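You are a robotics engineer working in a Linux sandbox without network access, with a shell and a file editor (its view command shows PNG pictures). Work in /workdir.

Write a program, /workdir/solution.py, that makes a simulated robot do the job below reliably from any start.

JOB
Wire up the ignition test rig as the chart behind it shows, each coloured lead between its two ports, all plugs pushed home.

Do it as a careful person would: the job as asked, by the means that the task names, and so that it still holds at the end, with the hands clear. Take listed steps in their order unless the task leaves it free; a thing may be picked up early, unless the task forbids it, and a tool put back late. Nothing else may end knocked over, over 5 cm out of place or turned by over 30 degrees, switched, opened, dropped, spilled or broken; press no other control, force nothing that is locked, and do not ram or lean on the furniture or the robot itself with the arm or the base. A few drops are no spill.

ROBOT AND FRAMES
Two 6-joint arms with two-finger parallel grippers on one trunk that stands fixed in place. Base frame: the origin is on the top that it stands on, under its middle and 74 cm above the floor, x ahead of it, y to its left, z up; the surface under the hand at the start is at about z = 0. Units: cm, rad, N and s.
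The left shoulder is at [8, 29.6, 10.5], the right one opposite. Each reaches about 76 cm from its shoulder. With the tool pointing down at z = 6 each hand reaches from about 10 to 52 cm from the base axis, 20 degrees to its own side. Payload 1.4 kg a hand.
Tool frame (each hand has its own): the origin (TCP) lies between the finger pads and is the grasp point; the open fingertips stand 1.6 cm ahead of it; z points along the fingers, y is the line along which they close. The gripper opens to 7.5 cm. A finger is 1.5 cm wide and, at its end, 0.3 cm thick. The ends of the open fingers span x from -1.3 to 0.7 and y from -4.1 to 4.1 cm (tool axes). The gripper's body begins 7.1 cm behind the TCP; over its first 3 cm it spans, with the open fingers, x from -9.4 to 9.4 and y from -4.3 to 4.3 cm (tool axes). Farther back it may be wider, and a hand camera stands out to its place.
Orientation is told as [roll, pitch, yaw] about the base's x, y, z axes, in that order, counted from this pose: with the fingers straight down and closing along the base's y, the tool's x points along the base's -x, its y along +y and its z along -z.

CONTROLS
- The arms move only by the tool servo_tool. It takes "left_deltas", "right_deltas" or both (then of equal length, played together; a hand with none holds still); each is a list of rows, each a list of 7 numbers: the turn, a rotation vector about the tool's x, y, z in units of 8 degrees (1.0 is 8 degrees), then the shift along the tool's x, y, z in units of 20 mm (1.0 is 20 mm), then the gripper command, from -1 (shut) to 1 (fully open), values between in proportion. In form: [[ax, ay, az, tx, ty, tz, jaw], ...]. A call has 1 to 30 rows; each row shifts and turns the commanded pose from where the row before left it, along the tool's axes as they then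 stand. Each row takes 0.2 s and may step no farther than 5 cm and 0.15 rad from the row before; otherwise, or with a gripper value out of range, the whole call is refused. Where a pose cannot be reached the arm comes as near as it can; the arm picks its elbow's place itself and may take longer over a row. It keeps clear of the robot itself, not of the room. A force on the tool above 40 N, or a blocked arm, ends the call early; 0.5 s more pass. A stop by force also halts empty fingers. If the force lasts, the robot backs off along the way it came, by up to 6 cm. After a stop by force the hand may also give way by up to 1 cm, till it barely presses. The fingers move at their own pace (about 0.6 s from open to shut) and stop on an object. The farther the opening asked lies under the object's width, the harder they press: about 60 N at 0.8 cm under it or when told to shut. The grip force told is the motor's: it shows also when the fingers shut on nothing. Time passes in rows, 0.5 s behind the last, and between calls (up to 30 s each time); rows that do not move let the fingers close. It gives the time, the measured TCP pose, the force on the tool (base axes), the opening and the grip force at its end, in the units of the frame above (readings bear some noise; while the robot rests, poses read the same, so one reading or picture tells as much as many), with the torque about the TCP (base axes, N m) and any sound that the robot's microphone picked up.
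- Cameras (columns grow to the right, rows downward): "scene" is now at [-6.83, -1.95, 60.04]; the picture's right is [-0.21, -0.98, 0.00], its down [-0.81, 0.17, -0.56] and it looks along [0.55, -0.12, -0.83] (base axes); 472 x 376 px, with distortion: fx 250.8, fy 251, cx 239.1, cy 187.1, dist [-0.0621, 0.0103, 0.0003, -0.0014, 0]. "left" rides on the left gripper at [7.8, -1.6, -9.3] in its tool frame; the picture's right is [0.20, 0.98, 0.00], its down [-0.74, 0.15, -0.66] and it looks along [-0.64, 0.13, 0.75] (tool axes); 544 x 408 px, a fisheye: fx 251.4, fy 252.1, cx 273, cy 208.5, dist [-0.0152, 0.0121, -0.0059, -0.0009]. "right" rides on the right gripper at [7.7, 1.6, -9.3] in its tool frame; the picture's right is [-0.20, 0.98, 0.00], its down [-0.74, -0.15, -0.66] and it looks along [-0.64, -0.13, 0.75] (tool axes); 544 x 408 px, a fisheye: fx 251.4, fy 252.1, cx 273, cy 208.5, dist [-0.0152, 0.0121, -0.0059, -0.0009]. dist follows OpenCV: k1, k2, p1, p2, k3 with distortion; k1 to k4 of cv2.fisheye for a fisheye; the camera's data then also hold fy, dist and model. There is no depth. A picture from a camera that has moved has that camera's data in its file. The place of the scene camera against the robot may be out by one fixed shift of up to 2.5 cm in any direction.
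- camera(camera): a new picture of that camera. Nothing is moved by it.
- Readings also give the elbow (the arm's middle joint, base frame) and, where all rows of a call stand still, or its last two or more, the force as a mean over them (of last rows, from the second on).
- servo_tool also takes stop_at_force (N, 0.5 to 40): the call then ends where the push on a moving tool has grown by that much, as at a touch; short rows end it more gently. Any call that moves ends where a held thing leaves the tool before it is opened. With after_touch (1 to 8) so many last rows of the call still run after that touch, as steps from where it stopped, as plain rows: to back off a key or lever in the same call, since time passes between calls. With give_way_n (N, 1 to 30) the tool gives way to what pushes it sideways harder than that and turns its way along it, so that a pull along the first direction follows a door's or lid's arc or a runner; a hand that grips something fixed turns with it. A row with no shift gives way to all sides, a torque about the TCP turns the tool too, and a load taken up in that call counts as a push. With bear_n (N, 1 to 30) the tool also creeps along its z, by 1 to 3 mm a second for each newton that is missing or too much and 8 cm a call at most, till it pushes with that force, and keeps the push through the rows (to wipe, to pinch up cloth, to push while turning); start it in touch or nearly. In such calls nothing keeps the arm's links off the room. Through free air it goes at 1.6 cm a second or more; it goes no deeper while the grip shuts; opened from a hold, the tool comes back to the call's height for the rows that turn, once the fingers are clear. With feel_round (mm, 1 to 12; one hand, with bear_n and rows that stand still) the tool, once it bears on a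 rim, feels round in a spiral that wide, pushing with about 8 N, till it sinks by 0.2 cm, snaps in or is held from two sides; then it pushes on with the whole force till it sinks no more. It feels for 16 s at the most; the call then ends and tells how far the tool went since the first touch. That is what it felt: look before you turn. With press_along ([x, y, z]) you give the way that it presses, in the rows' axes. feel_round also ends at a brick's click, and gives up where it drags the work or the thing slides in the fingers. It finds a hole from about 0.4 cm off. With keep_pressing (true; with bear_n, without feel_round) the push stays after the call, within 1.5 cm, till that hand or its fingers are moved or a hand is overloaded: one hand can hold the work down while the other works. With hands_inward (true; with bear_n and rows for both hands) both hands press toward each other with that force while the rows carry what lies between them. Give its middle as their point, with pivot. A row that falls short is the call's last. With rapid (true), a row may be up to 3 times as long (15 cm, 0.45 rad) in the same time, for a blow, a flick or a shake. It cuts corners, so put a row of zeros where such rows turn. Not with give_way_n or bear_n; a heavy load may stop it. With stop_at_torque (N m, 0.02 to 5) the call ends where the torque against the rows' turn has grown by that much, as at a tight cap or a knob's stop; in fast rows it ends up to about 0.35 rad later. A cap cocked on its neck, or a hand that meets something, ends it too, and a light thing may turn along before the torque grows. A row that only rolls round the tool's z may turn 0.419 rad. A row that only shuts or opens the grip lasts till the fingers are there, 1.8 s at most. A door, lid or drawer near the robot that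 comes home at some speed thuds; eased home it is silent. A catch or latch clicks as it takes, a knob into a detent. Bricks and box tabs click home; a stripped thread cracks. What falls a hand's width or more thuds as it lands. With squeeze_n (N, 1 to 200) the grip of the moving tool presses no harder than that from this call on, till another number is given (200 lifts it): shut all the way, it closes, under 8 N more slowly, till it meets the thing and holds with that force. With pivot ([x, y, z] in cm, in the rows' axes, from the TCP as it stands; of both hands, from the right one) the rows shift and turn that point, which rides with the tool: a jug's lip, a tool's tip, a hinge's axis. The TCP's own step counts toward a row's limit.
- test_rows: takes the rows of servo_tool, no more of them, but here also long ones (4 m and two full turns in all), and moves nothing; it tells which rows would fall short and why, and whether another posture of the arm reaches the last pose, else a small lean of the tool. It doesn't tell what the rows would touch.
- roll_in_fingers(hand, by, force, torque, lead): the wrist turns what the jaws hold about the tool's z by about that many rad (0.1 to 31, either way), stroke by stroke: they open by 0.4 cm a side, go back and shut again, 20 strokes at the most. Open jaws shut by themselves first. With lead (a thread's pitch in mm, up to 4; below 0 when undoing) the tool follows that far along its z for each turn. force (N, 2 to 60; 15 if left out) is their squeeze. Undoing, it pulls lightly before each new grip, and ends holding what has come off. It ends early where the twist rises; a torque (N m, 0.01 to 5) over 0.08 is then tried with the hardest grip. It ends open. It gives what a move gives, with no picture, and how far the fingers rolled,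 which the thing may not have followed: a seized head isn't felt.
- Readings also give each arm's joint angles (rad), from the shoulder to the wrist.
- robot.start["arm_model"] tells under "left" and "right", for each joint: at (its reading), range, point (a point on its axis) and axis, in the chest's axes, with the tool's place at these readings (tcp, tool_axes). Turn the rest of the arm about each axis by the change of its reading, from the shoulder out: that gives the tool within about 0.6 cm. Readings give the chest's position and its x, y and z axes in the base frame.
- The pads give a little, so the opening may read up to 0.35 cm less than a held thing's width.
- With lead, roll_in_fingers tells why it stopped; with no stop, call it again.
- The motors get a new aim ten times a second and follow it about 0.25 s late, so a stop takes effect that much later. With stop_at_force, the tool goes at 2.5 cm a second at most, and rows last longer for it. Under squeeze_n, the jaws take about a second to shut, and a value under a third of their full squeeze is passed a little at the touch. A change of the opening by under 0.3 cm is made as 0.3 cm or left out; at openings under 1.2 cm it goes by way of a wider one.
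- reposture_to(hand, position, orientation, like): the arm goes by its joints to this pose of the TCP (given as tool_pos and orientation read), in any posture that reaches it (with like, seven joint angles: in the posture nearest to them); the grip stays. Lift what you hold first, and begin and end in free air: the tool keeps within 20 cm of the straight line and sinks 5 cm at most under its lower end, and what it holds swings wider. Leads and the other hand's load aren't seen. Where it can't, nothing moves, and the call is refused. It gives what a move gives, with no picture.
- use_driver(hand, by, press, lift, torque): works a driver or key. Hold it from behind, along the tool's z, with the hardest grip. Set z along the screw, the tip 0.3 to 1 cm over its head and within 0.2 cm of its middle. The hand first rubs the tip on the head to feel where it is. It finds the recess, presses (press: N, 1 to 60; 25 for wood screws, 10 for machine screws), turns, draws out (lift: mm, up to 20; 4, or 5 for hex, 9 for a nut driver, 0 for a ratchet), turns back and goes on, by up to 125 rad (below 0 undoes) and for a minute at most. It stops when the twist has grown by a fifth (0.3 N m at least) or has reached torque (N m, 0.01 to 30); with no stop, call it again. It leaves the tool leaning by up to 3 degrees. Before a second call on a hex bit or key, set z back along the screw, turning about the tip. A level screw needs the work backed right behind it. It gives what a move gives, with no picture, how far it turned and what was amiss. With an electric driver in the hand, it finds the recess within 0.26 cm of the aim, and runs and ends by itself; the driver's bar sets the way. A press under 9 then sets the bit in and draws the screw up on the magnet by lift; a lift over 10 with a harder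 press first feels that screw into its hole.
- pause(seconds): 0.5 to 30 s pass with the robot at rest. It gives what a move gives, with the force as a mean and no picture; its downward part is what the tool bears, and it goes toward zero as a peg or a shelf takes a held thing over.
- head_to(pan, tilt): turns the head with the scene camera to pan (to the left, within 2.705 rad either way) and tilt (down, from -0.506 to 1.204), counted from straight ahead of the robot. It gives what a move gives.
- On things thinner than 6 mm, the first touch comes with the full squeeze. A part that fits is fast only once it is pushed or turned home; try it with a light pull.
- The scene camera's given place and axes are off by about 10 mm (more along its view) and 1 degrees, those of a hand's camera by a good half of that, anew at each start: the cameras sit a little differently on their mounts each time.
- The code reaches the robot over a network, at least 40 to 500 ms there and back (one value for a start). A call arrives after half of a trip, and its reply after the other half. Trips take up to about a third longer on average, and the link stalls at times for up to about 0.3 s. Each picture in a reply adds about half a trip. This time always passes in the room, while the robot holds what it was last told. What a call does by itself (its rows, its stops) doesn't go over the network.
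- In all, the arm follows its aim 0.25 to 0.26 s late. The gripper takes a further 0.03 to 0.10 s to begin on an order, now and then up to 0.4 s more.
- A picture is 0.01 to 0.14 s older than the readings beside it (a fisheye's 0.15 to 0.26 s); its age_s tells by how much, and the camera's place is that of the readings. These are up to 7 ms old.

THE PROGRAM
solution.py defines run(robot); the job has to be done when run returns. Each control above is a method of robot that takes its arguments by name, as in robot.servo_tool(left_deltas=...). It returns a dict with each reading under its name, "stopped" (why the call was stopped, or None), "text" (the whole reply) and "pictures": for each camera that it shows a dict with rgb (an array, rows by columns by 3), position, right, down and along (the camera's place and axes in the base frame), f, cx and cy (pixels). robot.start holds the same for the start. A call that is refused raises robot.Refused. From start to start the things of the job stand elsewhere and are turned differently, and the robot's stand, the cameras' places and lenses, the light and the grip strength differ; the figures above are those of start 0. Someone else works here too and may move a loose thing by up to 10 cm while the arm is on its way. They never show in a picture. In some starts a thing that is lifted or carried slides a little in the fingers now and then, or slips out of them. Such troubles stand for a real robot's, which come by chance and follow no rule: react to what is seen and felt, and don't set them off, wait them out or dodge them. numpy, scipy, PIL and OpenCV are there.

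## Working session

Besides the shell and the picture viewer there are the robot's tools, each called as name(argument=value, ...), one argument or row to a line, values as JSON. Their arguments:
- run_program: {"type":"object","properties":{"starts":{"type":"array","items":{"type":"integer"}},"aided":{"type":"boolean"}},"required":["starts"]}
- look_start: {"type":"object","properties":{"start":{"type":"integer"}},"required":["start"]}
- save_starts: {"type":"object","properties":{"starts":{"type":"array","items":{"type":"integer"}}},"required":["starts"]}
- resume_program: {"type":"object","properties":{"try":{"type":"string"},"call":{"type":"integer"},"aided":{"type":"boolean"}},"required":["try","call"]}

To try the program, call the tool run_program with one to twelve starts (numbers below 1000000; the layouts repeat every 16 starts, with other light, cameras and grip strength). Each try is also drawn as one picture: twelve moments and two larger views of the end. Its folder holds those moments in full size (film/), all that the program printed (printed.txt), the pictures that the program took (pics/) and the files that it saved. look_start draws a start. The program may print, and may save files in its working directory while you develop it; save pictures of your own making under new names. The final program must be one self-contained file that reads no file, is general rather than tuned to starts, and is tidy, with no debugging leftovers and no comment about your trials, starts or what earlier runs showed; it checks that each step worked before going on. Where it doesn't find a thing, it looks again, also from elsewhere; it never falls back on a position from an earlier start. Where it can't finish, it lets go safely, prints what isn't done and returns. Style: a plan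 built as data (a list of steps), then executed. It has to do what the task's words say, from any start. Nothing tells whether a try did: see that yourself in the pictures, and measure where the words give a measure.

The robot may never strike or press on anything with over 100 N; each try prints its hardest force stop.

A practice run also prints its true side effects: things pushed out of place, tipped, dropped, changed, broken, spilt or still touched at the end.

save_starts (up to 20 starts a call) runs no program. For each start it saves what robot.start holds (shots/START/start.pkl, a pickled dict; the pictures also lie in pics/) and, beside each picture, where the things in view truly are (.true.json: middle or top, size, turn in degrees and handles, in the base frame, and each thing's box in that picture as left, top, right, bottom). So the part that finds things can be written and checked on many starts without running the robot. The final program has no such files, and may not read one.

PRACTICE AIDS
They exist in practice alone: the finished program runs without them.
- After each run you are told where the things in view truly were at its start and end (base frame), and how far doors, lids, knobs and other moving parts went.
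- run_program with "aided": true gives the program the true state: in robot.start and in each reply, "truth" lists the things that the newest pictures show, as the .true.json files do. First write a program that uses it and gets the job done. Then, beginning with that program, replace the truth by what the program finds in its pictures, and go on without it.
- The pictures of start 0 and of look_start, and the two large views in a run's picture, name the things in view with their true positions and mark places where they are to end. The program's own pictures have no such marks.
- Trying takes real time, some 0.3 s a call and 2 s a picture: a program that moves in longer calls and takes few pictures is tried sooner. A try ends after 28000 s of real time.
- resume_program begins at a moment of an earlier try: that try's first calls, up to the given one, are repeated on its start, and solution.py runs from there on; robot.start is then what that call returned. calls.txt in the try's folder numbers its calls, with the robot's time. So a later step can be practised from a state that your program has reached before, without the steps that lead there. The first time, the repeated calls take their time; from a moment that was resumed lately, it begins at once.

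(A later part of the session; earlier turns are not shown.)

```bash
cd /workdir; cat src/c_plug.py
```

```text
def edge_near(image, pixels, normals, reach):
    """How far along each normal the image falls most steeply, and how steeply. In an image with
    colours any change counts."""
    lines = pixels[:, None] + np.arange(-reach - 1, reach + 1.1, 0.5)[:, None] * normals[:, None]
    profiles = np.array([sample(plane, lines, np.nan) for plane in cv2.split(image)])
    falls = np.nan_to_num(profiles[..., :-4] - profiles[..., 4:])
    falls = falls[0] if len(falls) == 1 else np.linalg.norm(falls, axis=0)
    return 0.5 * peak(falls) - reach, np.maximum(falls.max(1), 0)


def fit_edges(shapes, spread, reaches=(3, 2, 2)):
    """The small change that lays outlines on their edges. Each shape is an image and a function of
    the change that gives the outline's pixels, pixels just outside of them and weights."""
    change = np.zeros(len(spread))
    for reach in reaches:
        edges = []
        for image, shape in shapes:
            pixels, outside, weights = shape(change)
            normals = unit(outside - pixels)
            offsets, falls = edge_near(image, pixels, normals, reach)
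            usual = np.quantile(falls[weights > 0], 0.6) + 1e-6
            trust = np.sqrt(weights / weights.max()) * np.minimum(falls / usual, 1)
            edges.append((pixels + offsets[:, None] * normals, normals * trust[:, None]))

        def errors(values):
            gaps = np.concatenate([np.sum((shape(values)[0] - found) * normals, 1) / 0.6
                                   for (_, shape), (found, normals) in zip(shapes, edges)])
            return np.r_[np.sign(gaps) * np.sqrt(np.log1p(gaps ** 2)), values / spread]

        change = optimize.least_squares(errors, change, x_scale=spread, max_nfev=10).x
    return change


def plug_layer(view, colour):
    """An image that is high on things of a lead's colour, and a mask of them."""
    if colour != "white":
        return view.layer(colour), view.layer(colour) > 0.2 * view.layer("bright") + 0.03
    white = view.layer("white")
    small = cv2.resize(white, None, fx=1 / 8, fy=1 / 8, interpolation=cv2.INTER_AREA)
    small = ndimage.median_filter(np.where(small < 0.5, 1, small), 9)
    bench = cv2.resize(small, white.shape[::-1]) + 0.05
    return np.maximum(white / bench - 0.8, 0), white > np.maximum(1.2 * bench, 0.8 * view.layer("bright"))


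def top_outline(count):
    """The edges of a plug's top face, in the form of an outline seen from above."""
    points, normals, weights = outline(BODY, BODY_ROUNDING, np.array([[0, 0, 100.0]]), count)
    return points + BODY_ROUNDING * (0.7 * UP - 0.3 * normals), normals, weights


def plug_outline(view, plug):
    return outline(BODY, BODY_ROUNDING, place(inverse(plug), [view.pose[:3, 3]]), 8)


def sleeve_outline():
    """The upper half of the circle where the black sleeve meets the plug's body."""
    angles = np.linspace(0, np.pi, 10)
    normals = np.stack([np.cos(angles), 0 * angles, np.sin(angles)], -1)[None]
    return SLEEVE_RADIUS * normals - BODY[1] * AHEAD, normals, np.ones((1, len(angles)))


def refine_plug(view, plug, spread, *parts):
    """A plug's pose with outlines laid on the edges of images; each part is an image followed by
    an outline. The spread of the pose is given in its own axes."""
    def shape(points, normals, weights):
        points, normals, weights = (each[weights > 0] for each in (points, normals, weights))

        def seen(change):
            moved = plug @ pose(change[:3], change[3:])
            return (*view.pixels(place(moved, [points, points + 0.1 * normals])), weights)
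        return seen

    change = fit_edges([(image, shape(*lines)) for image, *lines in parts], np.array(spread))
    return plug @ pose(change[:3], change[3:])


def plug_likeness(view, mask, plugs, margin):
    """For many poses of a plug, how well a blurred mask fills its top and ends at its outline."""
    cameras = inverse(plugs) @ view.pose
    points, normals, weights = top_outline(4)
    inside = looked_up(view, mask, cameras, points - (margin - 0.15) * normals) @ weights[0]
    points, normals, weights = outline(BODY, BODY_ROUNDING, cameras[:, :3, 3], 4)
    return inside - np.sum(weights * looked_up(view, mask, cameras, points + margin * normals), 1)


def lying(values):
    """The poses of plugs on the bench, from rows of x, y and the turn from pointing at the rig."""
    full = np.zeros((len(values), 6))
    full[:, [0, 1, 5]], full[:, 2] = values, BODY[2]
    return poses(full)


def tail_likeness(view, image, plug):
    """How much the plug's rear end looks like one: the black sleeve, then the lead."""
    def values(layer, *axes):
        return sample(layer, view.pixels(place(plug, grid(*axes))))

    bright = view.layer("bright")
    bench = np.median(values(bright, [-1.2, 1.2], [-1.7, -2.3], -0.6)) + 0.02
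    dark = 1 - values(bright, [-0.15, 0.15], [-1.7, -2.0], 0.1).mean() / bench
    floor = np.median(values(image, [-1.5, 1.5], [-2, 0, 2], -0.6))
    body = values(image, 0, [-0.6, 0, 0.6], 0.6).mean() - floor
    lead = values(image, np.linspace(-0.5, 0.5, 6), [-2.7, -3.1, -3.6, -4.2], 0).reshape(6, 4).max(0)
    lead = np.sort(lead)[-2:].mean() - floor
    room = place(plug, -2.7 * AHEAD)[1] < PLATE_EDGE
    return max(dark, -0.5) + room * np.clip(1.7 * lead / max(body, 0.05), 0, 1)


Sighting = namedtuple("Sighting", "pose sure pixel_size")


def alike(plug, other, within):
    """Whether two poses of plugs are within a distance and point the same way."""
    return apart(plug, other) < within and plug[:3, 1] @ other[:3, 1] > 0.9


def spot_plugs(view, colour, known=()):
    """The plugs of a colour that lie on the bench before the rig. Less has to show of one where
    its pose is known."""
    image, mask = plug_layer(view, colour)
    x, y = np.arange(-55, 55, 0.25), np.arange(-40, -0.9, 0.25)
    points = grid(x, y, BODY[2]).reshape(len(x), len(y), 3)
    distances = np.linalg.norm(points - view.pose[:3, 3], axis=2)
    pixel_sizes = distances / view.focal[0]
    depth = cv2.distanceTransform(mask.astype(np.uint8), cv2.DIST_L2, 5)
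    in_view = view.shows(points, 8) & (view.pose[2, 3] > 0.3 * distances)
    thickness = sample(depth, view.pixels(points)) * pixel_sizes * in_view
    blobs, count = ndimage.label(thickness > 0.33 + 0.2 * pixel_sizes)
    thickest = ndimage.maximum(thickness, blobs, np.arange(count + 1))
    thickness = cv2.GaussianBlur(thickness, (0, 0), 1.5) * (blobs > 0) * (thickest[blobs] < 1.5)
    mask = cv2.GaussianBlur(mask.astype(np.float32), (0, 0), 0.7)
    found = []
    for _ in range(16):
        cell = np.unravel_index(thickness.argmax(), thickness.shape)
        if thickness[cell] <= 0:
            break
        thickness[np.linalg.norm(points - points[cell], axis=2) < 2.2] = 0

        def score(values, margin=0.15 + 0.7 * pixel_sizes[cell]):
            return plug_likeness(view, mask, lying(values), margin)

        around = np.array([-0.8, -0.4, 0, 0.4, 0.8])
        trials = grid(points[cell][0] + around, points[cell][1] + around, np.arange(12) * np.pi / 12)
        scores = score(trials)
        if scores.max() < 0.45:
            continue
        best, likeness = climb(score, trials[scores.argmax()], [0.25, 0.25, 0.15], 5, 64)
        plug = lying(best[None])[0]
        parts = [(image, *plug_outline(view, plug))] + [(image, *top_outline(8))] * (colour == "white")
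        plug = refine_plug(view, plug, [1, 1, 0.001, 0.001, 0.001, 0.3], *parts)
        ways = [plug, plug @ pose(turn=(0, 0, np.pi))]
        credits = np.array([any(alike(way, each, 1) for each in known) for way in ways])
        tails = credits + [tail_likeness(view, image, way) for way in ways]
        plug, likeness = ways[tails.argmax()], likeness + 0.2 * credits.any()
        note("   cand", colour, plug[:2, 3], np.degrees(turn_of(plug)[2]), likeness, tails)  #D
        sure = likeness > 0.7 and tails.max() > 0.9 and np.ptp(tails) > 0.4 and pixel_sizes[cell] < 0.125
        if (sure or likeness > 0.82 and np.ptp(tails) > 0.2) and in_the_open(view, plug):
            found.append(Sighting(plug, sure, pixel_sizes[cell]))
    return found


def in_the_open(view, plug):
    """Whether a plug lies well within a picture, off the plate and not in line with a port."""
    beside_ports = [port_point(port) - 1.6 * AHEAD - view.pose[:3, 3] for port in PORTS]
    misses = np.linalg.norm(np.cross(beside_ports, unit(plug[:3, 3] - view.pose[:3, 3])), axis=1)
    return (view.shows(place(plug, grid([-0.6, 0.6], [-3, 2], 0))).all()
            and plug[1, 3] < PLATE_EDGE and misses.min() > 0.8)


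def distinct(sightings):
    """Of the sightings of each plug, the best."""
    kept = []
    for sighting in sorted(sightings, key=lambda each: (not each.sure, each.pixel_size)):
        if all(apart(sighting.pose, other.pose) > (1.3 if sighting.sure else 2.5) for other in kept):
            kept.append(sighting)
    return kept


def clutter(view, colours, x, y):
    """How much of the room that a plug needs on the bench is covered by leads of some colours."""
    mask = np.any([plug_layer(view, colour)[1] for colour in colours], 0).astype(np.float32)
    room = grid(x + np.arange(-2, 2.1, 0.2), y + np.arange(-3, 2.1, 0.2), 0.4)
    return sample(mask, view.pixels(room), 0.1).mean()


def match_plug(view, colour, guess, play):
    """The rough pose of a plug within play of guess (along, up, pitch and roll), or None."""
    layer = view.layer(colour)
    inside = place(guess, grid([-0.4, 0, 0.4], [-1.2, -0.6, 0, 0.6], [0, 0.5]))
    level = np.quantile(sample(layer, view.pixels(inside)), 0.85)
    least = 0.3 if colour == "white" else 0.1
    mask = np.clip(5 * (cv2.GaussianBlur(layer, (0, 0), 0.7) / max(level, 0.1) - least), 0, 1)
    sleeve = grid([-0.12, 0.12], [-1.4, -1.7], 0.15)

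    def moved(values):
        full = np.zeros((len(values), 6))
        full[:, 1:5] = values
        return guess @ poses(full)

    def score(values):
        plugs = moved(values)
        dark = 1 - looked_up(view, mask, inverse(plugs) @ view.pose, sleeve).mean(1)
        return (plug_likeness(view, mask, plugs, 0.17) + 0.5 * dark
                - 0.01 * np.sum(np.square(values / play), 1))

    best, likeness = climb(score, np.zeros(4), play, 8, 200)
    note("   match", colour, "level", level, "coarse", best[:2], np.degrees(best[2:]), "like", likeness)  #D
    return moved(best[None])[0] if likeness > 0.7 else None


def find_held(view, colour, guess):
    """The pose of the plug between the fingers, or None. One finger hides its left side."""
    plug = match_plug(view, colour, guess, [0.03, 0.2, 0.08, 0.002])
    if plug is None:
        return None
    points, normals, weights = plug_outline(view, plug)
    top = normals[..., 2] > 0.3
    return refine_plug(view, plug, [0.03, 0.12, 0.2, 0.05, 0.005, 0.002],
                       (view.rgb, points, normals, weights * top),
                       (view.layer(colour), points, normals, weights * ~top * (normals[..., 0] > -0.5)),
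                       (-view.layer("bright"), *sleeve_outline()))


def find_plugged(view, colour, guess):
    """The pose of the plug in a port, however far it is in, or None."""
    plug = match_plug(view, colour, guess, [0.4, 0.03, 0.02, 0.4])
    if plug is None:
        return None
    return refine_plug(view, plug, [0.05, 0.3, 0.03, 0.02, 0.1, 0.02],
                       (view.layer(colour), *plug_outline(view, plug)))


def find_mount(views, mount):
    """The camera's pose against the fingers, from pictures in which they are wide open."""
    points, normals = [], []
    for corners, side in zip(FINGER_OUTLINES, (-1, 1)):
        for start, end, count in zip(corners, corners[1:], (10, 3, 2, 6, 8)):
            points += list(np.linspace(start, end, 2 * count + 1)[1::2])
            normals += [side * unit(np.cross(end - start, mount[:3, 3] - start))] * count
    points, normals, view = np.array(points), np.array(normals), views[0]
    dark = np.mean([-np.log(each.layer("bright") + 0.15) for each in views], 0)
    blurred = cv2.GaussianBlur(dark, (0, 0), 1)

    def score(shifts):
        cameras = poses(np.c_[shifts, 0 * shifts]) @ mount
        inside, outside = (looked_up(view, blurred, cameras, points + offset * normals)
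                           for offset in (-0.2, 0.2))
        return np.clip(inside - outside, -0.2, 0.5).mean(1)

    trials = grid(*[np.arange(-2.25, 2.3, 0.25)] * 3)
    shift, contrast = climb(score, trials[score(trials).argmax()], [0.15] * 3, 6, 100)
    if contrast < 0.25:
        raise Trouble("the fingers are not seen")
    rough = shifted(mount, shift)

    def shape(change):
        camera = nudged(rough, change)
        return view.pixels(points, camera), view.pixels(points + 0.1 * normals, camera), np.ones(len(points))

    change = fit_edges([(dark, shape)], np.repeat([0.5, 0.008], 3), (4, 2, 2))
    note("mount", shift, contrast, change[:3], np.degrees(change[3:]))  #D
    return nudged(rough, change)
```

```bash
cd /workdir; cat src/b_view.py; cat dev/mk.sh dev/sm.py dev/x1.py dev/debug.py; ls runs | tail -12
```

```text
# ---------------------------------------------------------------- pictures

class View:
    """A picture with its lens. told is the camera's pose as read, in the base frame, and pose
    the best estimate of it in the rig frame."""

    def __init__(self, picture):
        self.fisheye = picture["model"] == "fisheye"
        self.focal = np.array([picture["f"], picture["fy"]])
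        self.centre = np.array([picture["cx"], picture["cy"]])
        self.dist = np.array(picture["dist"])
        axes = np.array([picture["right"], picture["down"], picture["along"]]).T
        self.told = pose(picture["position"], turn_of(axes))
        self.pose = self.told
        rgb = picture["rgb"].astype(np.float32)
        plain = rgb[(np.ptp(rgb, axis=2) < 0.3 * rgb.max(2)) & (rgb.min(2) > 50)]
        self.rgb = rgb / (np.median(plain, axis=0) if len(plain) else np.float32(128))
        self.layers = {}

    def lens(self, local):
        """The pixels of points in the camera's frame."""
        k, across = self.dist, np.hypot(local[..., 0], local[..., 1]) + 1e-9
        if self.fisheye:
            angle = np.arctan2(across, local[..., 2])
            square = np.minimum(angle, 1.3) ** 2
            radius = angle * (1 + square * (k[0] + square * (k[1] + square * (k[2] + square * k[3]))))
        else:
            radius = across / np.maximum(local[..., 2], across / 2)
            radius = radius * (1 + radius ** 2 * (k[0] + radius ** 2 * k[1]))
        return local[..., :2] * (radius / across)[..., None] * self.focal + self.centre

    def pixels(self, points, camera=None):
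        camera = self.pose if camera is None else camera
        return self.lens((points - camera[:3, 3]) @ camera[:3, :3])

    def shows(self, points, margin=0):
        """Whether points lie within the picture."""
        pixels, size = self.pixels(points), np.array(self.rgb.shape[1::-1])
        inside = np.all((pixels > margin) & (pixels < size - 1 - margin), -1)
        reach = size[0] / 2 - 6 - margin if self.fisheye else np.inf
        return inside & (np.linalg.norm(pixels - size / 2, axis=-1) < reach)

    def layer(self, colour):
        """How strongly each pixel has a colour, in units of the picture's usual brightness."""
        if colour not in self.layers:
            red, green, blue = np.moveaxis(self.rgb, 2, 0)
            self.layers[colour] = {
                "red": lambda: red - np.maximum(green, blue) - 0.5 * np.abs(green - blue),
                "yellow": lambda: np.minimum(red, green) - blue - 0.5 * np.abs(red - green),
                "green": lambda: green - np.maximum(red, blue),
                "blue": lambda: blue - 0.7 * red - 0.3 * green,
                "white": lambda: self.rgb.min(2),
                "bright": lambda: self.rgb.max(2),
            }[colour]()
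        return self.layers[colour]


def sample(image, pixels, outside=0.0):
    """An image's values at pixels that need not be whole."""
    return ndimage.map_coordinates(image, [pixels[..., 1], pixels[..., 0]], order=1, cval=outside)


def peak(values):
    """The index of the highest value along the last axis, refined by a parabola."""
    index = np.clip(values.argmax(-1), 1, values.shape[-1] - 2)[..., None]
    low, mid, high = (np.take_along_axis(values, index + i, -1)[..., 0] for i in (-1, 0, 1))
    return index[..., 0] + np.clip((high - low) / np.maximum(4 * mid - 2 * (low + high), 1e-9), -1, 1)


def outline(half, rounding, eyes, count):
    """Where a rounded box ends as seen from each of some eyes, in the box's frame: count points
    on each edge, their outward normals and weights, which are zero for edges that don't bound it."""
    corners, along = [], []
    for axis in range(3):
        spans = [[-1.0, 1.0]] * 3
        spans[axis] = (np.arange(count) + 0.5) * 2 / count - 1
        corners.append(grid(*spans))
        along.append(np.tile(np.eye(3)[axis], (4 * count, 1)))
    corners, along = np.vstack(corners), np.vstack(along)
    inner, sides = corners * (half - rounding), np.sign(corners) * (1 - along)
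    sight = unit(eyes[:, None] - inner)
    facing = sight * sides
    bounding = (facing.max(-1) > 0) & (facing.min(-1) < 0)
    normals = np.cross(along, sight)
    weights = bounding * np.linalg.norm(normals, axis=-1) * (along @ half)
    normals = unit(normals) * np.sign(np.sum(normals * sides, -1, keepdims=True))
    return inner + rounding * normals, normals, weights / weights.sum(1, keepdims=True)


def looked_up(view, image, cameras, points):
    """An image's values at points, for many poses of the camera among these points."""
    return sample(image, view.lens((points - cameras[:, None, :3, 3]) @ cameras[:, :3, :3]))


def rig_likeness(view):
    """A function that tells, for many poses of the camera, how well the rig's colours match."""
    bright = view.layer("bright")
    maps = {colour: np.clip(4 * view.layer(colour) / (bright + 0.2) - 0.5, 0, 1)
            for colour in ("red", "yellow", "blue")}
    maps["paper"] = np.clip(4 * view.layer("white") - 5, 0, 1)
    maps = {colour: cv2.GaussianBlur(image, (0, 0), 2) for colour, image in maps.items()}
    bench = grid(np.linspace(-32, 32, 12), [-3.0, -6.0], 0)

    def likeness(cameras):
        total = -2 * looked_up(view, maps["paper"], cameras, bench).mean(1)
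        for module in MODULES[2:]:
            half = np.array([module.width, MODULE_DEPTH, module.top - PLATE]) / 2
            middle = np.array([module.middle, half[1], PLATE + half[2]])
            points, normals, weights = outline(half, 0.2, cameras[:, :3, 3] - middle, 3)
            for offset, gain in ((-2.0, 0.5), (-0.7, 0.5), (0.7, -0.5)):
                values = looked_up(view, maps[module.colour], cameras, middle + points + offset * normals)
                total += gain * np.sum(weights * values, 1)
        return total
    return likeness


def poses(values):
    """Many poses from rows of a position and a rotation vector."""
    result = np.tile(np.eye(4), (len(values), 1, 1))
    result[:, :3, :3] = Rotation.from_rotvec(values[:, 3:6]).as_matrix()
    result[:, :3, 3] = values[:, :3]
    return result


def spot_rig(view):
    """The rig's rough pose in the base frame from its colours alone, or None."""
    likeness = rig_likeness(view)

    def score(values):
        full = np.zeros((len(values), 6))
        full[:, [0, 1, 5]] = values
        return likeness(inverse(poses(full)) @ view.told)

    trials = grid(np.arange(10, 70, 3.0), np.arange(-50, 50, 3.0), np.radians(np.arange(-180, 0, 9) + 45))
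    starts = trials[np.argsort(-score(trials))[:5]]
    best, value = max((climb(score, start, [2, 2, 0.1], 8, 120) for start in starts),
                      key=lambda found: found[1])
    note("rig", best, value)  #D
    return pose([*best[:2], 0], [0, 0, best[2]]) if value > 0.9 else None


def match_colours(view):
    """The camera's pose in the rig frame, from the rig's colours and a rough view.pose."""
    likeness, spread = rig_likeness(view), np.array([2.5, 2.5, 1.0, 0.05, 0.05, 0.07])

    def score(values):
        cameras = poses(values)
        cameras[:, :3, :3] = cameras[:, :3, :3] @ view.pose[:3, :3]
        cameras[:, :3, 3] += view.pose[:3, 3]
        return likeness(cameras) - 0.01 * np.sum(np.square(values / spread), 1)

    return nudged(view.pose, climb(score, np.zeros(6), spread, 20, 400)[0])


FACE_STEP = 0.05
Mark = namedtuple("Mark", "point pattern")


def face_patch(view, point, half_width, half_height):
    """The modules' fronts around a point as seen from straight ahead, with rows running up."""
    x, z = (FACE_STEP * np.arange(-half, half + 1) for half in (half_width, half_height))
    points = point + grid(z, x, 0)[:, [1, 2, 0]].reshape(len(z), len(x), 3)
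    return sample(view.layer("white"), view.pixels(points)).astype(np.float32)


def port_point(port):
    return np.array([PORTS[port], 0, PORT_HEIGHT])


def ring_mark(port):
    """A port as a mark: a bright ring around a dark hole."""
    radius = np.hypot(*np.mgrid[-13:14, -13:14]) * FACE_STEP
    front = 0.7 if port.startswith("KEY") else 0.15
    pattern = np.select([radius < 0.24, radius < 0.54], [0.0, 1.0], front).astype(np.float32)
    return Mark(port_point(port), cv2.GaussianBlur(pattern, (0, 0), 2))


def label_marks(view, module):
    """Pieces of the name that is printed low on a module, as marks."""
    count = int(module.width // 2.4)
    points = grid(module.middle + 2.2 * (np.arange(count) - (count - 1) / 2), 0, LABEL_HEIGHT)
    marks = [Mark(point, face_patch(view, point, 24, 15)) for point in points if view.shows(point, 25)]
    strokes = [np.abs(np.diff(mark.pattern)).mean() for mark in marks]
    return [mark for mark, amount in zip(marks, strokes) if amount > 0.3 * max(strokes)]


def find_mark(view, mark, reach):
    """The pixel of a mark within reach of where it is expected, or None."""
    sight = mark.point - view.pose[:3, 3]
    if sight[1] < 0.45 * np.linalg.norm(sight) or sight @ sight > 60 * sight[1]:
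        return None
    margin = int(reach / FACE_STEP)
    half_height, half_width = np.array(mark.pattern.shape) // 2
    patch = face_patch(view, mark.point, half_width + margin, half_height + margin)
    scores = cv2.matchTemplate(patch, mark.pattern, cv2.TM_CCOEFF_NORMED)
    row, column = np.unravel_index(scores.argmax(), scores.shape)
    if not 0.75 < scores[row, column] <= 1 or min(row, column) == 0 or max(row, column) == 2 * margin:
        return None
    shift = np.array([peak(scores[row]) - margin, 0, peak(scores[:, column]) - margin])
    return view.pixels(mark.point + FACE_STEP * shift)

#!/bin/bash
# mk.sh [dev|final] [extra file]
cd /workdir/src; cat [a-z]_*.py ../dev/debug.py $2 > /workdir/dev/sol.py
if [ "$1" = dev ]; then cp /workdir/dev/sol.py /workdir/solution.py; fi
if [ "$1" = final ]; then cat [a-z]_*.py | grep -v '#D$' > /workdir/solution.py; fi
import sys,re,glob
for d in sorted(sum([glob.glob(f'/workdir/runs/{a}') for a in sys.argv[1:]],[]),key=lambda d:(d.split('/')[-1][:3],int(d.split('start')[1]))):
    out=[]; cur=None; last=None
    for l in open(d+'/notes.txt'):
        w=l.split()
        if len(w)<2: continue
        if w[1]=='INSPECT':
            key=w[2][0]+':'+w[4]
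            if key!=cur: out.append('\n   '+key if w[-1]=='None' or cur is None or 1 else key); cur=key
            if w[-1]!='None': out.append('gap='+w[-1])
        elif w[1]=='PICK': out.append('@%s pick(%s)'%(w[0],re.sub(r'\.\d+|[\[\]]','',' '.join(w[3:])).replace(' grip 40 0 0','').replace('  ',' ')))
        elif w[1]=='TROUBLE': out.append('!%s:%s'%(w[0],' '.join(w[2:])))
        elif w[1]=='STOP': out.append('STOP'+' '.join(w[2:])[20:110])
        elif w[1]=='LAY': out.append('lay(%s,%s)'%(w[2],w[3]))
        elif w[1]=='CARRY' and w[2]!='0': out.append('roll'+w[2])
        elif w[1]=='REGRIP': out.append('regrip'+w[2]+'/'+w[3])
        elif w[1]=='probe': out.append('p')
        elif w[1]=='push':
            if w[3]=='True' and last!='True': out.append('snap'+w[2])
            last=w[3]
    lines=' '.join(out).split('\n')
    clean=[re.fullmatch(r'\s*\w:\w+ (@\d+ pick\([-\d ]+\) p snap(\d+) )?gap=(-?0.[01]\d)\s*',x) for x in lines[1:]]
    print(d.split('/')[-1],'clean:',' '.join('%s/%s'%(m[2],m[3]) for m in clean if m and m[2]))
    for x,m in zip(lines[1:],clean):
        if not m: print(x[:600])
_plan=make_plan
def make_plan(): return _plan()[:6]+_plan()[-1:]

# ---- dev only
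import pickle as _pk, traceback as _tb, time as _time
NOTES=[]; LAST={}; LOG=[]; EXTRA=[]
def _f(x):
    if isinstance(x,(float,np.floating)): return '%.2f'%x
    if isinstance(x,(np.ndarray,list)) and len(x) and isinstance(x[0],(float,np.floating)): return '['+' '.join('%.2f'%v for v in x)+']'
    return str(x)
def note(*a): NOTES.append('%4d '%(len(LOG)-1)+' '.join(_f(x) for x in a))
def note_plug(colour,plug,job):
    rig=job.bearings.rig(); tr=[t for t in LOG[-1][2].get('truth') or [] if t['name']==colour+' plug']
    s=''
    if tr:
        c=place(plug,0.2*AHEAD); t=min(tr,key=lambda t:np.linalg.norm(place(inverse(rig),t['centre'])-c))
        s=['truth',place(inverse(rig),t['centre']),t['yaw'],t['tilt']]
    EXTRA.append((len(LOG)-1,colour,plug,job.held))
    note('   plug',plug[:3,3],np.degrees(turn_of(plug)),*s)
class _Log:
    def __init__(s,robot):
        s.r=robot; LOG.append(('start',{},robot.start)); s.start=robot.start; s.Refused=robot.Refused
    def __getattr__(s,name):
        def f(**kw):
            rep=getattr(s.r,name)(**kw); LOG.append((name,kw,rep))
            if 'right_tool_pos' in rep: LAST.update(rep)
            return rep
        return f
_print=print
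def print(*a):
    if ' to ' in str(a[0]) and not str(a[0]).startswith('Not'): return
    _print(*a)
_run=run; _Job=Job.__init__; JOBS=[]
def _init(self,robot): _Job(self,robot); JOBS.append(self)
Job.__init__=_init
def run(robot):
    t=_time.time()
    try: _run(_Log(robot))
    except Exception: print(_tb.format_exc()[-900:])
    finally:
        print('calls',len(LOG),'pics',sum(n=='camera' for n,_,_ in LOG),'clock',LAST.get('clock'),'real %.0f'%(_time.time()-t),'troubles',sum('TROUBLE' in n for n in NOTES))
        open('notes.txt','w').write('\n'.join(NOTES)+'\n')
        b=JOBS[0].bearings
        _pk.dump((LOG,EXTRA,b and dict(values=b.values,mount=b.mount,told_mount=b.told_mount,marks=[tuple(m) for m in b.marks])),open('log.pkl','wb'))
017_start3
017_start5
017_start8
017_start9
018_start1
018_start2
018_start3
018_start4
018_start5
018_start6
018_start7
018_start8
```

```bash
cd /workdir/dev; grep -n "INSPECT\|PICK" ../runs/018_start2/notes.txt | tail -8; awk '/INSPECT red KEY BATT None/{f=1} f' ../runs/018_start2/notes.txt | grep -v "cand\|settle" | cut -c1-190 | head -60
```

```text
352: 369 PICK yellow [-24.84 -10.54] -4.35 grip [40  0  0]
401: 404 INSPECT yellow KEY OUT 0.01
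406: 410 INSPECT red BATTERY PLUS None
410: 415 PICK red [-12.63 -5.95] 12.68 grip [40  0  0]
457: 449 INSPECT red BATTERY PLUS 0.03
459: 452 INSPECT red KEY BATT None
463: 461 PICK red [-31.84 -7.59] 9.25 grip [40 10  0]
516: 502 INSPECT red KEY BATT 0.13
 452 INSPECT red KEY BATT None
 455    look 3 [0.00 -0.04 -0.11] [-0.17 0.01 -0.02]
 461 PICK red [-31.84 -7.59] 9.25 grip [40 10  0]
 462    look 6 [0.01 -0.02 -0.11] [-0.19 0.03 0.03]
 462    plug [-31.74 -7.37 0.60] [-0.00 0.00 15.47] truth [-31.49 -6.05 0.60] -30.00 90
 465       touch 4 0.32 stopped in row 9 (
 467 closed 1.12
 469 CARRY 0
 470    look 9 [0.06 0.06 -0.08] [-0.09 -0.09 0.11]
 470    match red level 0.49 coarse [-0.01 0.02] [-1.55 0.01] like 1.07
 470    moved 3.00 1.50
 470    plug [-25.02 -5.50 4.89] [-1.35 -0.29 0.18] truth [-24.80 -4.04 4.80] -45.00 90
 470 probe 0.00 0.00
 471    held 41.13 -0.18 -0.23
 474    look 4 [-0.01 0.01 -0.16] [-0.18 -0.15 0.18]
 474    match red level 0.42 coarse [-0.01 -0.06] [-1.06 0.01] like 1.14
 474    moved 0.15 -0.26
 474    plug [-27.11 -3.37 4.23] [0.09 -0.04 -0.30] truth [-26.96 -1.95 4.20] -45.00 92
 474    held 41.13 -0.18 -0.23
 481    look 5 [0.09 0.05 -0.14] [-0.14 -0.09 0.04]
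 481    match red level 0.42 coarse [-0.01 -0.07] [-1.84 0.01] like 1.14
 481    moved 0.30 -0.07
 481    plug [-26.93 -3.11 4.22] [0.02 -0.25 -0.14] truth [-26.75 -1.73 4.20] -45.00 92
 484       in 0.20 [-0.10 0.02 0.09] [-0.03 0.29 0.34]
 485       in 0.60 [0.00 -0.34 -0.18] [-0.75 -0.11 0.18]
 486    push 4 False [0.21 -0.98 0.07] [0.04 -0.30 -0.19] 1.10 [-1.90 1.20 -2.10]
 487    push 8 False [0.26 -0.64 0.07] [0.33 -0.12 -0.51] 1.10 [-1.70 3.00 -4.80]
 488    look 4 [-0.19 -0.11 -0.33] [-0.37 -0.05 0.43]
 488    match red level 0.41 coarse [-0.01 -0.08] [-2.07 0.01] like 1.13
 488    moved 0.09 -1.48
 488    plug [-27.00 -2.06 4.17] [0.17 -0.13 -0.25] truth [-26.83 -0.68 4.20] -45.00 92
 489    push 11 False [0.06 -0.43 -0.04] [0.22 0.27 -0.21] 1.10 [-2.00 4.40 -8.30]
 490    push 14 False [0.13 -0.14 -0.02] [-0.02 0.56 -0.28] 1.10 [-5.80 -1.30 -7.10]
 491    push 17 False [0.15 0.07 -0.00] [-0.37 -0.20 -0.32] 1.10 [-9.00 -4.40 -2.60]
 492    push 20 False [0.24 0.20 0.03] [-0.51 -0.12 -0.18] 1.10 [-12.70 -7.10 0.50]
 493    push 23 False [0.25 0.23 0.06] [-0.57 -0.34 -0.37] 1.10 [-13.00 -9.50 -0.10]
 494    push 26 False [0.30 0.30 0.09] [-0.62 -0.03 -0.34] 1.10 [-17.50 -14.40 0.30]
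 495    push 29 False [0.31 0.36 0.16] [-0.92 -0.39 -0.57] 1.10 [-18.00 -15.60 1.30]
 496    push 0 False [0.01 -0.16 -0.22] [-1.30 0.20 0.47] 1.10 [-3.90 -3.90 3.30]
 502    look 2 [-0.08 -0.03 -0.08] [-0.12 0.15 0.09]
 502    match red level 0.74 coarse [0.17 -0.00] [0.21 -12.40] like 1.42
 502    plug [-27.03 -1.43 4.22] [0.36 -9.66 -2.18] truth [-26.85 0.03 4.20] -46.00 90
 502 INSPECT red KEY BATT 0.13
```

```bash
cd /workdir/dev; cat t1.py t2.py t3.py | head -70; grep -h " push " ../runs/018_start*/notes.txt | awk '$4=="True"' | cut -c1-150 | awk '$3>0' | head -70
```

```text
import sys
from rp import *
R=Replay(sys.argv[1])
for i in eval(sys.argv[2]):
    n,kw,rep=R.L[i]
    if n=='camera': print(i,'camera'); continue
    rows=kw.get('right_deltas')
    s=''
    if 'right_tool_pos' in rep:
        h=R.B.hand(told_pose(rep)); e=Rotation.from_matrix(h[:3,:3]@np.linalg.inv(stance(0,0,0,0)[:3,:3])).as_euler('xyz',degrees=True)
        s=f"{h[:3,3]} {e.round(0)} q={np.array(rep['right_joint angles'])[[0,1,3,4,5,6]]}"
    t=[l for l in rep['text'].split('\n') if not any(l.startswith(k) for k in ('left_','right_','clock','chest','head'))]
    print(i,n,len(rows) if rows else '',{k:v for k,v in kw.items() if k!='right_deltas'},s,' | '.join(t)[:int(sys.argv[3]) if len(sys.argv)>3 else 200])
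import sys
from rp import *
R=Replay(sys.argv[1]); ids=[int(x) for x in sys.argv[2].split(',')]
ims=[]
for i in ids:
    v=R.view(i); x=[e for e in R.X if e[0]==i][0]
    ims.append(crop(v,x[2][:3,3],40,5,[x[2]])); 
    ims.append(crop(v,x[2][:3,3],40,5,[],v.layer(x[1])/2.2))
sheet(ims,4,'s.png',[i for i in ids for _ in 'ab'])
import sys
from rp import *
ims=[];lab=[]
for a in sys.argv[1:]:
    run,ids=a.split(':'); R=Replay(run)
    for i in map(int,ids.split(',')):
        while R.L[i][0]!='camera': i+=1
        v=R.view(i); ims.append(show(v)[::-1,::-1][60:,20:-20].copy()); lab.append(run.split('start')[1]+':%d'%i)
sheet(ims,min(3,len(ims)),'s.png',lab)
  72    push 14 True [-0.08 -0.01 0.06] [-0.22 -0.77 0.54] 1.12 [-10.70 -7.40 -0.80]
 117    push 11 True [-0.05 0.21 0.00] [-0.10 -0.82 0.82] 1.12 [-10.00 -5.80 0.00]
 173    push 14 True [-0.17 0.36 0.03] [-0.35 -1.12 0.45] 1.12 [-12.60 -9.90 0.50]
 213    push 17 True [-0.04 0.17 0.14] [-0.03 -0.25 0.30] 1.12 [-12.30 -9.70 -1.60]
 262    push 17 True [-0.06 0.10 0.11] [0.12 -0.12 0.34] 1.12 [-8.00 -7.60 -2.50]
 300    push 17 True [0.05 0.26 0.07] [-0.21 0.36 -0.55] 1.12 [-9.50 -3.70 -2.10]
 343    push 14 True [0.03 0.22 0.04] [0.03 0.05 -0.54] 1.12 [-5.40 -2.60 -4.40]
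 409    push 17 True [0.02 0.35 0.14] [0.35 -0.06 -0.25] 1.12 [-5.20 -4.40 -11.20]
  71    push 17 True [-0.27 0.30 -0.02] [-0.71 -1.07 0.52] 1.10 [-13.80 -9.80 1.20]
 114    push 14 True [-0.06 0.14 0.01] [-0.10 -1.15 0.47] 1.10 [-8.40 -6.10 -4.10]
 174    push 20 True [-0.05 0.28 0.03] [-0.27 -0.74 0.22] 1.10 [-11.40 -7.60 -4.10]
 222    push 14 True [-0.14 0.52 -0.14] [-0.71 -0.80 0.41] 1.10 [-14.20 -8.20 0.50]
 274    push 23 True [-0.11 0.19 0.12] [0.17 -0.98 0.09] 1.10 [-8.70 -7.60 -4.90]
 397    push 17 True [0.18 0.24 -0.02] [0.35 -0.10 -0.70] 1.10 [-9.30 -3.30 -1.80]
 442    push 17 True [0.08 0.22 0.02] [0.57 -0.19 -0.23] 1.10 [-6.00 -3.10 -5.20]
  69    push 14 True [-0.21 0.26 0.05] [-0.41 -0.93 0.33] 1.10 [-12.60 -9.10 0.90]
 115    push 14 True [-0.14 0.18 0.09] [-0.14 -0.04 0.29] 1.10 [-14.00 -9.30 3.40]
 192    push 14 True [-0.04 0.00 0.25] [0.34 -0.27 0.45] 1.10 [-13.60 -10.60 4.80]
 313    push 14 True [-0.20 0.32 0.09] [-0.44 -0.58 0.58] 1.10 [-13.80 -7.10 1.90]
 397    push 20 True [0.20 0.54 0.10] [-0.50 0.18 -0.56] 1.10 [-12.00 -8.80 2.70]
 440    push 17 True [-0.12 0.26 0.14] [-0.11 0.07 0.21] 1.10 [-9.80 -8.30 -2.30]
 484    push 17 True [0.09 0.29 0.06] [-0.19 -0.06 -0.47] 1.10 [-10.70 -8.00 3.30]
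 551    push 17 True [0.08 0.49 0.08] [-0.33 -0.49 -0.28] 1.10 [-6.00 -4.60 -3.60]
  75    push 14 True [-0.23 0.32 0.05] [-0.60 -0.99 0.38] 1.09 [-13.00 -7.90 0.50]
 114    push 14 True [-0.15 0.24 0.02] [0.07 -0.68 0.37] 1.09 [-6.50 -10.20 4.10]
 182    push 20 True [-0.14 0.48 0.15] [-0.05 -0.83 0.18] 1.09 [-7.40 -10.20 -2.10]
 236    push 14 True [-0.17 0.74 0.03] [-0.47 -0.82 0.55] 1.09 [-16.90 -10.50 1.70]
 304    push 20 True [0.00 0.45 0.11] [0.07 0.35 -0.47] 1.09 [-10.60 -6.70 -1.20]
 381    push 17 True [-0.16 0.18 0.16] [0.17 -0.46 0.11] 1.09 [-12.40 -11.00 1.50]
 425    push 14 True [-0.04 0.29 0.05] [0.71 0.44 -0.49] 1.09 [-7.10 -0.70 -3.50]
 469    push 14 True [-0.00 0.19 0.10] [0.39 -0.22 -0.21] 1.09 [-6.00 -3.60 -10.40]
  71    push 17 True [-0.13 0.24 0.09] [-0.37 -0.75 0.50] 1.09 [-12.30 -8.80 -3.50]
 114    push 11 True [-0.06 0.07 -0.02] [0.20 -0.99 0.69] 1.09 [-9.20 -4.50 -0.70]
 170    push 14 True [-0.16 0.31 0.03] [-0.17 -0.70 0.63] 1.09 [-14.00 -9.20 0.10]
 212    push 17 True [-0.13 0.11 0.11] [0.39 -0.80 0.13] 1.09 [-11.00 -9.30 -1.70]
 363    push 17 True [0.11 0.39 0.06] [-0.16 -0.33 -0.52] 1.09 [-11.30 -1.70 -5.40]
 417    push 23 True [-0.09 0.54 0.18] [-0.03 0.13 0.26] 1.09 [-9.40 -8.80 -6.70]
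 513    push 17 True [-0.06 0.08 0.09] [0.38 0.39 -0.63] 1.09 [-6.80 -1.70 -5.70]
 554    push 17 True [-0.02 0.31 0.06] [0.65 0.25 -0.47] 1.09 [-7.40 -5.50 -8.80]
  68    push 14 True [-0.19 0.31 0.04] [-0.31 -0.75 0.57] 1.10 [-13.60 -8.80 2.40]
 110    push 11 True [-0.01 0.11 0.03] [0.28 -0.60 0.45] 1.10 [-8.80 -4.00 -1.60]
 158    push 20 True [-0.08 0.38 0.09] [-0.14 -0.37 0.51] 1.10 [-17.70 -11.20 -3.60]
 206    push 14 True [-0.18 0.43 0.02] [-0.43 -0.81 0.59] 1.10 [-14.50 -8.40 0.40]
 248    push 17 True [-0.04 0.16 0.14] [0.17 -0.25 0.31] 1.10 [-9.30 -9.80 -1.40]
 304    push 11 True [0.02 0.22 -0.01] [0.46 0.14 -0.72] 1.10 [-4.60 -0.80 -2.40]
 351    push 14 True [0.02 0.15 0.05] [0.25 -0.07 -0.25] 1.10 [-5.60 -4.70 -2.70]
 398    push 14 True [0.07 0.30 -0.02] [0.22 0.19 -0.50] 1.10 [-7.30 -2.30 -1.40]
  63    push 14 True [-0.16 0.14 0.07] [-0.34 -0.96 0.45] 1.09 [-12.80 -7.60 0.20]
 103    push 14 True [-0.12 0.12 0.05] [-0.20 -1.05 0.67] 1.09 [-11.30 -7.70 -1.50]
 193    push 11 True [-0.10 0.22 -0.09] [0.72 -0.73 1.23] 1.09 [-10.00 -5.90 -1.70]
 242    push 23 True [-0.12 0.31 0.14] [0.56 -0.44 0.66] 1.09 [-15.10 -12.90 -0.90]
 289    push 23 True [-0.19 0.23 0.19] [1.28 0.11 0.76] 1.09 [-10.90 -9.20 -5.00]
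 336    push 23 True [-0.01 0.35 0.02] [0.88 0.67 0.10] 1.09 [-13.50 -9.40 1.70]
 387    push 20 True [-0.01 0.16 0.09] [0.67 0.58 0.56] 1.09 [-7.60 -3.50 -6.30]
 437    push 14 True [-0.07 0.22 0.02] [0.86 -0.33 0.12] 1.09 [-7.50 -7.00 -6.00]
  76    push 11 True [-0.11 0.05 -0.01] [-0.35 -0.51 0.67] 1.08 [-10.60 -5.50 -0.50]
 114    push 14 True [-0.14 -0.05 0.05] [-0.55 -0.39 0.68] 1.08 [-10.60 -5.60 -2.10]
 184    push 14 True [-0.21 0.52 -0.06] [-0.74 -1.41 0.91] 1.08 [-14.00 -8.10 0.40]
 227    push 20 True [-0.08 0.31 0.07] [-0.82 -1.02 0.60] 1.08 [-11.60 -9.10 -3.30]
 273    push 20 True [-0.06 0.09 0.11] [-0.10 -1.36 0.41] 1.08 [-10.60 -8.60 -3.30]
 319    push 14 True [0.06 0.35 0.01] [0.32 -0.52 -0.35] 1.08 [-5.60 -1.00 -4.20]
 377    push 20 True [0.08 0.32 0.11] [-0.06 -0.96 0.04] 1.08 [-8.50 -9.90 -5.60]
 421    push 14 True [0.03 0.34 -0.02] [-0.34 -1.00 -0.05] 1.08 [-8.50 -5.60 2.30]
```

```bash
cd /workdir/dev; python3 t1.py 018_start2 'range(486,499)' 330 | cut -c1-420; for r in 018 017 016 015; do for d in ../runs/${r}_start*; do grep -B1 "INSPECT.*BATT [-0-9]" $d/notes.txt | tr '\n' ' ' | cut -c1-170; echo $d; done; done | tail -30
```

```text
486 servo_tool 18 {} [-26.93  -3.19   5.74] [41. -0. -0.] q=[ 1.28 -0.13  2.34  0.18  1.85  0.41] right joints allow a turn about the tool's z of: [1.571, -2.618]
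487 servo_tool 18 {} [-26.88  -2.85   5.73] [42. -0. -1.] q=[ 1.27 -0.12  2.34  0.17  1.85  0.41] right joints allow a turn about the tool's z of: [1.571, -2.618]
488 camera
489 servo_tool 18 {} [-26.79  -2.48   5.82] [42.  0. -1.] q=[ 1.26 -0.11  2.33  0.16  1.84  0.41] right joints allow a turn about the tool's z of: [1.571, -2.443]
490 servo_tool 18 {} [-26.72  -2.19   5.84] [41.  1. -1.] q=[ 1.25 -0.11  2.32  0.16  1.83  0.4 ] right joints allow a turn about the tool's z of: [1.571, -2.443]
491 servo_tool 18 {} [-26.7   -1.98   5.85] [41. -0. -1.] q=[ 1.25 -0.09  2.3   0.18  1.84  0.4 ] right joints allow a turn about the tool's z of: [1.571, -2.443]
492 servo_tool 18 {} [-26.62  -1.85   5.89] [41. -0. -1.] q=[ 1.24 -0.09  2.3   0.18  1.83  0.39] right joints allow a turn about the tool's z of: [1.571, -2.443]
493 servo_tool 18 {} [-26.6   -1.82   5.92] [41. -0. -1.] q=[ 1.24 -0.09  2.29  0.18  1.83  0.39] right joints allow a turn about the tool's z of: [1.571, -2.443]
494 servo_tool 18 {} [-26.55  -1.75   5.95] [41.  0. -1.] q=[ 1.24 -0.09  2.29  0.18  1.83  0.39] right joints allow a turn about the tool's z of: [1.571, -2.443]
495 servo_tool 18 {} [-26.54  -1.68   6.02] [41. -0. -1.] q=[ 1.24 -0.08  2.28  0.2   1.83  0.39] right joints allow a turn about the tool's z of: [1.571, -2.443]
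496 servo_tool 9 {} [-26.84  -2.2    5.64] [40.  0.  0.] q=[ 1.25 -0.09  2.3   0.18  1.81  0.39] right joints allow a turn about the tool's z of: [1.571, -2.443]
497 servo_tool 5 {} [-26.76  -1.99   5.64] [40. -0. -0.] q=[ 1.25 -0.08  2.3   0.18  1.83  0.39] right joints allow a turn about the tool's z of: [1.571, -2.443]
498 servo_tool 4 {} [-26.87  -1.73   7.95] [42.  0. -0.] q=[ 1.25 -0.12  2.24  0.25  1.83  0.39] right joints allow a turn about the tool's z of: [1.571, -2.443]
 432    plug [-26.97 -1.30 4.22] [-0.38 -1.81 -0.74] truth [-27.61 -1.23 4.20] -45.00 91  432 INSPECT red KEY BATT -0.00 
../runs/018_start4
 520    plug [-26.98 -1.32 4.22] [-0.13 -1.25 -0.56] truth [-27.07 -1.54 4.20] -45.00 91  520 INSPECT red KEY BATT 0.02 
../runs/018_start5
 405    plug [-27.00 -1.39 4.22] [-0.40 -2.04 -0.73] truth [-27.00 -1.01 4.20] -45.00 91  405 INSPECT red KEY BATT 0.09 
../runs/018_start6
 394    plug [-26.94 -1.42 4.22] [-0.17 -2.36 -0.22] truth [-27.60 -2.01 4.20] -44.00 91  394 INSPECT red KEY BATT 0.12 
../runs/018_start7
 428    plug [-26.98 -1.24 4.22] [-0.27 -0.48 -0.67] truth [-25.62 -0.00 4.20] -45.00 90  428 INSPECT red KEY BATT -0.06 
../runs/018_start8
 313    plug [-26.94 -1.29 4.22] [-0.35 -2.53 -0.27] truth [-27.12 -1.38 4.20] -45.00 90  313 INSPECT red KEY BATT -0.01 
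../runs/017_start1
 261    plug [-26.96 -1.27 4.22] [-0.11 -1.65 -0.44] truth [-26.84 0.29 4.20] -45.00 90  261 INSPECT red KEY BATT -0.03 
../runs/017_start2
 286    plug [-26.94 -1.28 4.22] [-0.31 -1.29 -0.11] truth [-26.26 -0.73 4.20] -45.00 91  286 INSPECT red KEY BATT -0.02 
../runs/017_start3
 294    plug [-26.94 -1.29 4.22] [-0.27 0.31 -0.29] truth [-27.04 -1.49 4.20] -44.00 90  294 INSPECT red KEY BATT -0.01 
../runs/017_start5
 357    plug [-26.97 -1.24 4.22] [-0.29 -1.15 -0.50] truth [-25.60 0.00 4.20] -45.00 90  357 INSPECT red KEY BATT -0.06 
../runs/017_start8
 275    plug [-26.97 -1.28 4.22] [-0.28 -1.67 -0.29] truth [-26.48 -0.36 4.20] -45.00 90  275 INSPECT red KEY BATT -0.02 
../runs/017_start9
../runs/016_start5
 366    plug [-26.97 -1.25 4.23] [-0.23 -2.93 -0.21] truth [-26.69 -0.78 4.20] -45.00 90  366 INSPECT red KEY BATT -0.05 
../runs/015_start0
../runs/015_start5
 358    plug [-26.97 -1.25 4.22] [-0.22 -2.75 -0.54] truth [-25.61 -0.01 4.20] -45.00 90  358 INSPECT red KEY BATT -0.05 
../runs/015_start8
 334    plug [-26.98 -1.28 4.22] [-0.21 -1.08 -0.93] truth [-26.48 -0.37 4.20] -45.00 91  334 INSPECT red KEY BATT -0.02 
../runs/015_start9grep: ../runs/016_start5/notes.txt: No such file or directory
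```

```bash
cd /workdir/dev; python3 t3.py 018_start2:481,488,502 018_start1:410 018_start4:426 018_start6:352; ls ../runs/018_start2; cat ../runs/018_start2/printed.txt | head -40 | cut -c1-400
```

```text
calls.txt
film
film.png
log.pkl
notes.txt
pics
printed.txt
solution.py
All leads are connected.
calls 507 pics 86 clock 721.0 real 1039 troubles 1
```

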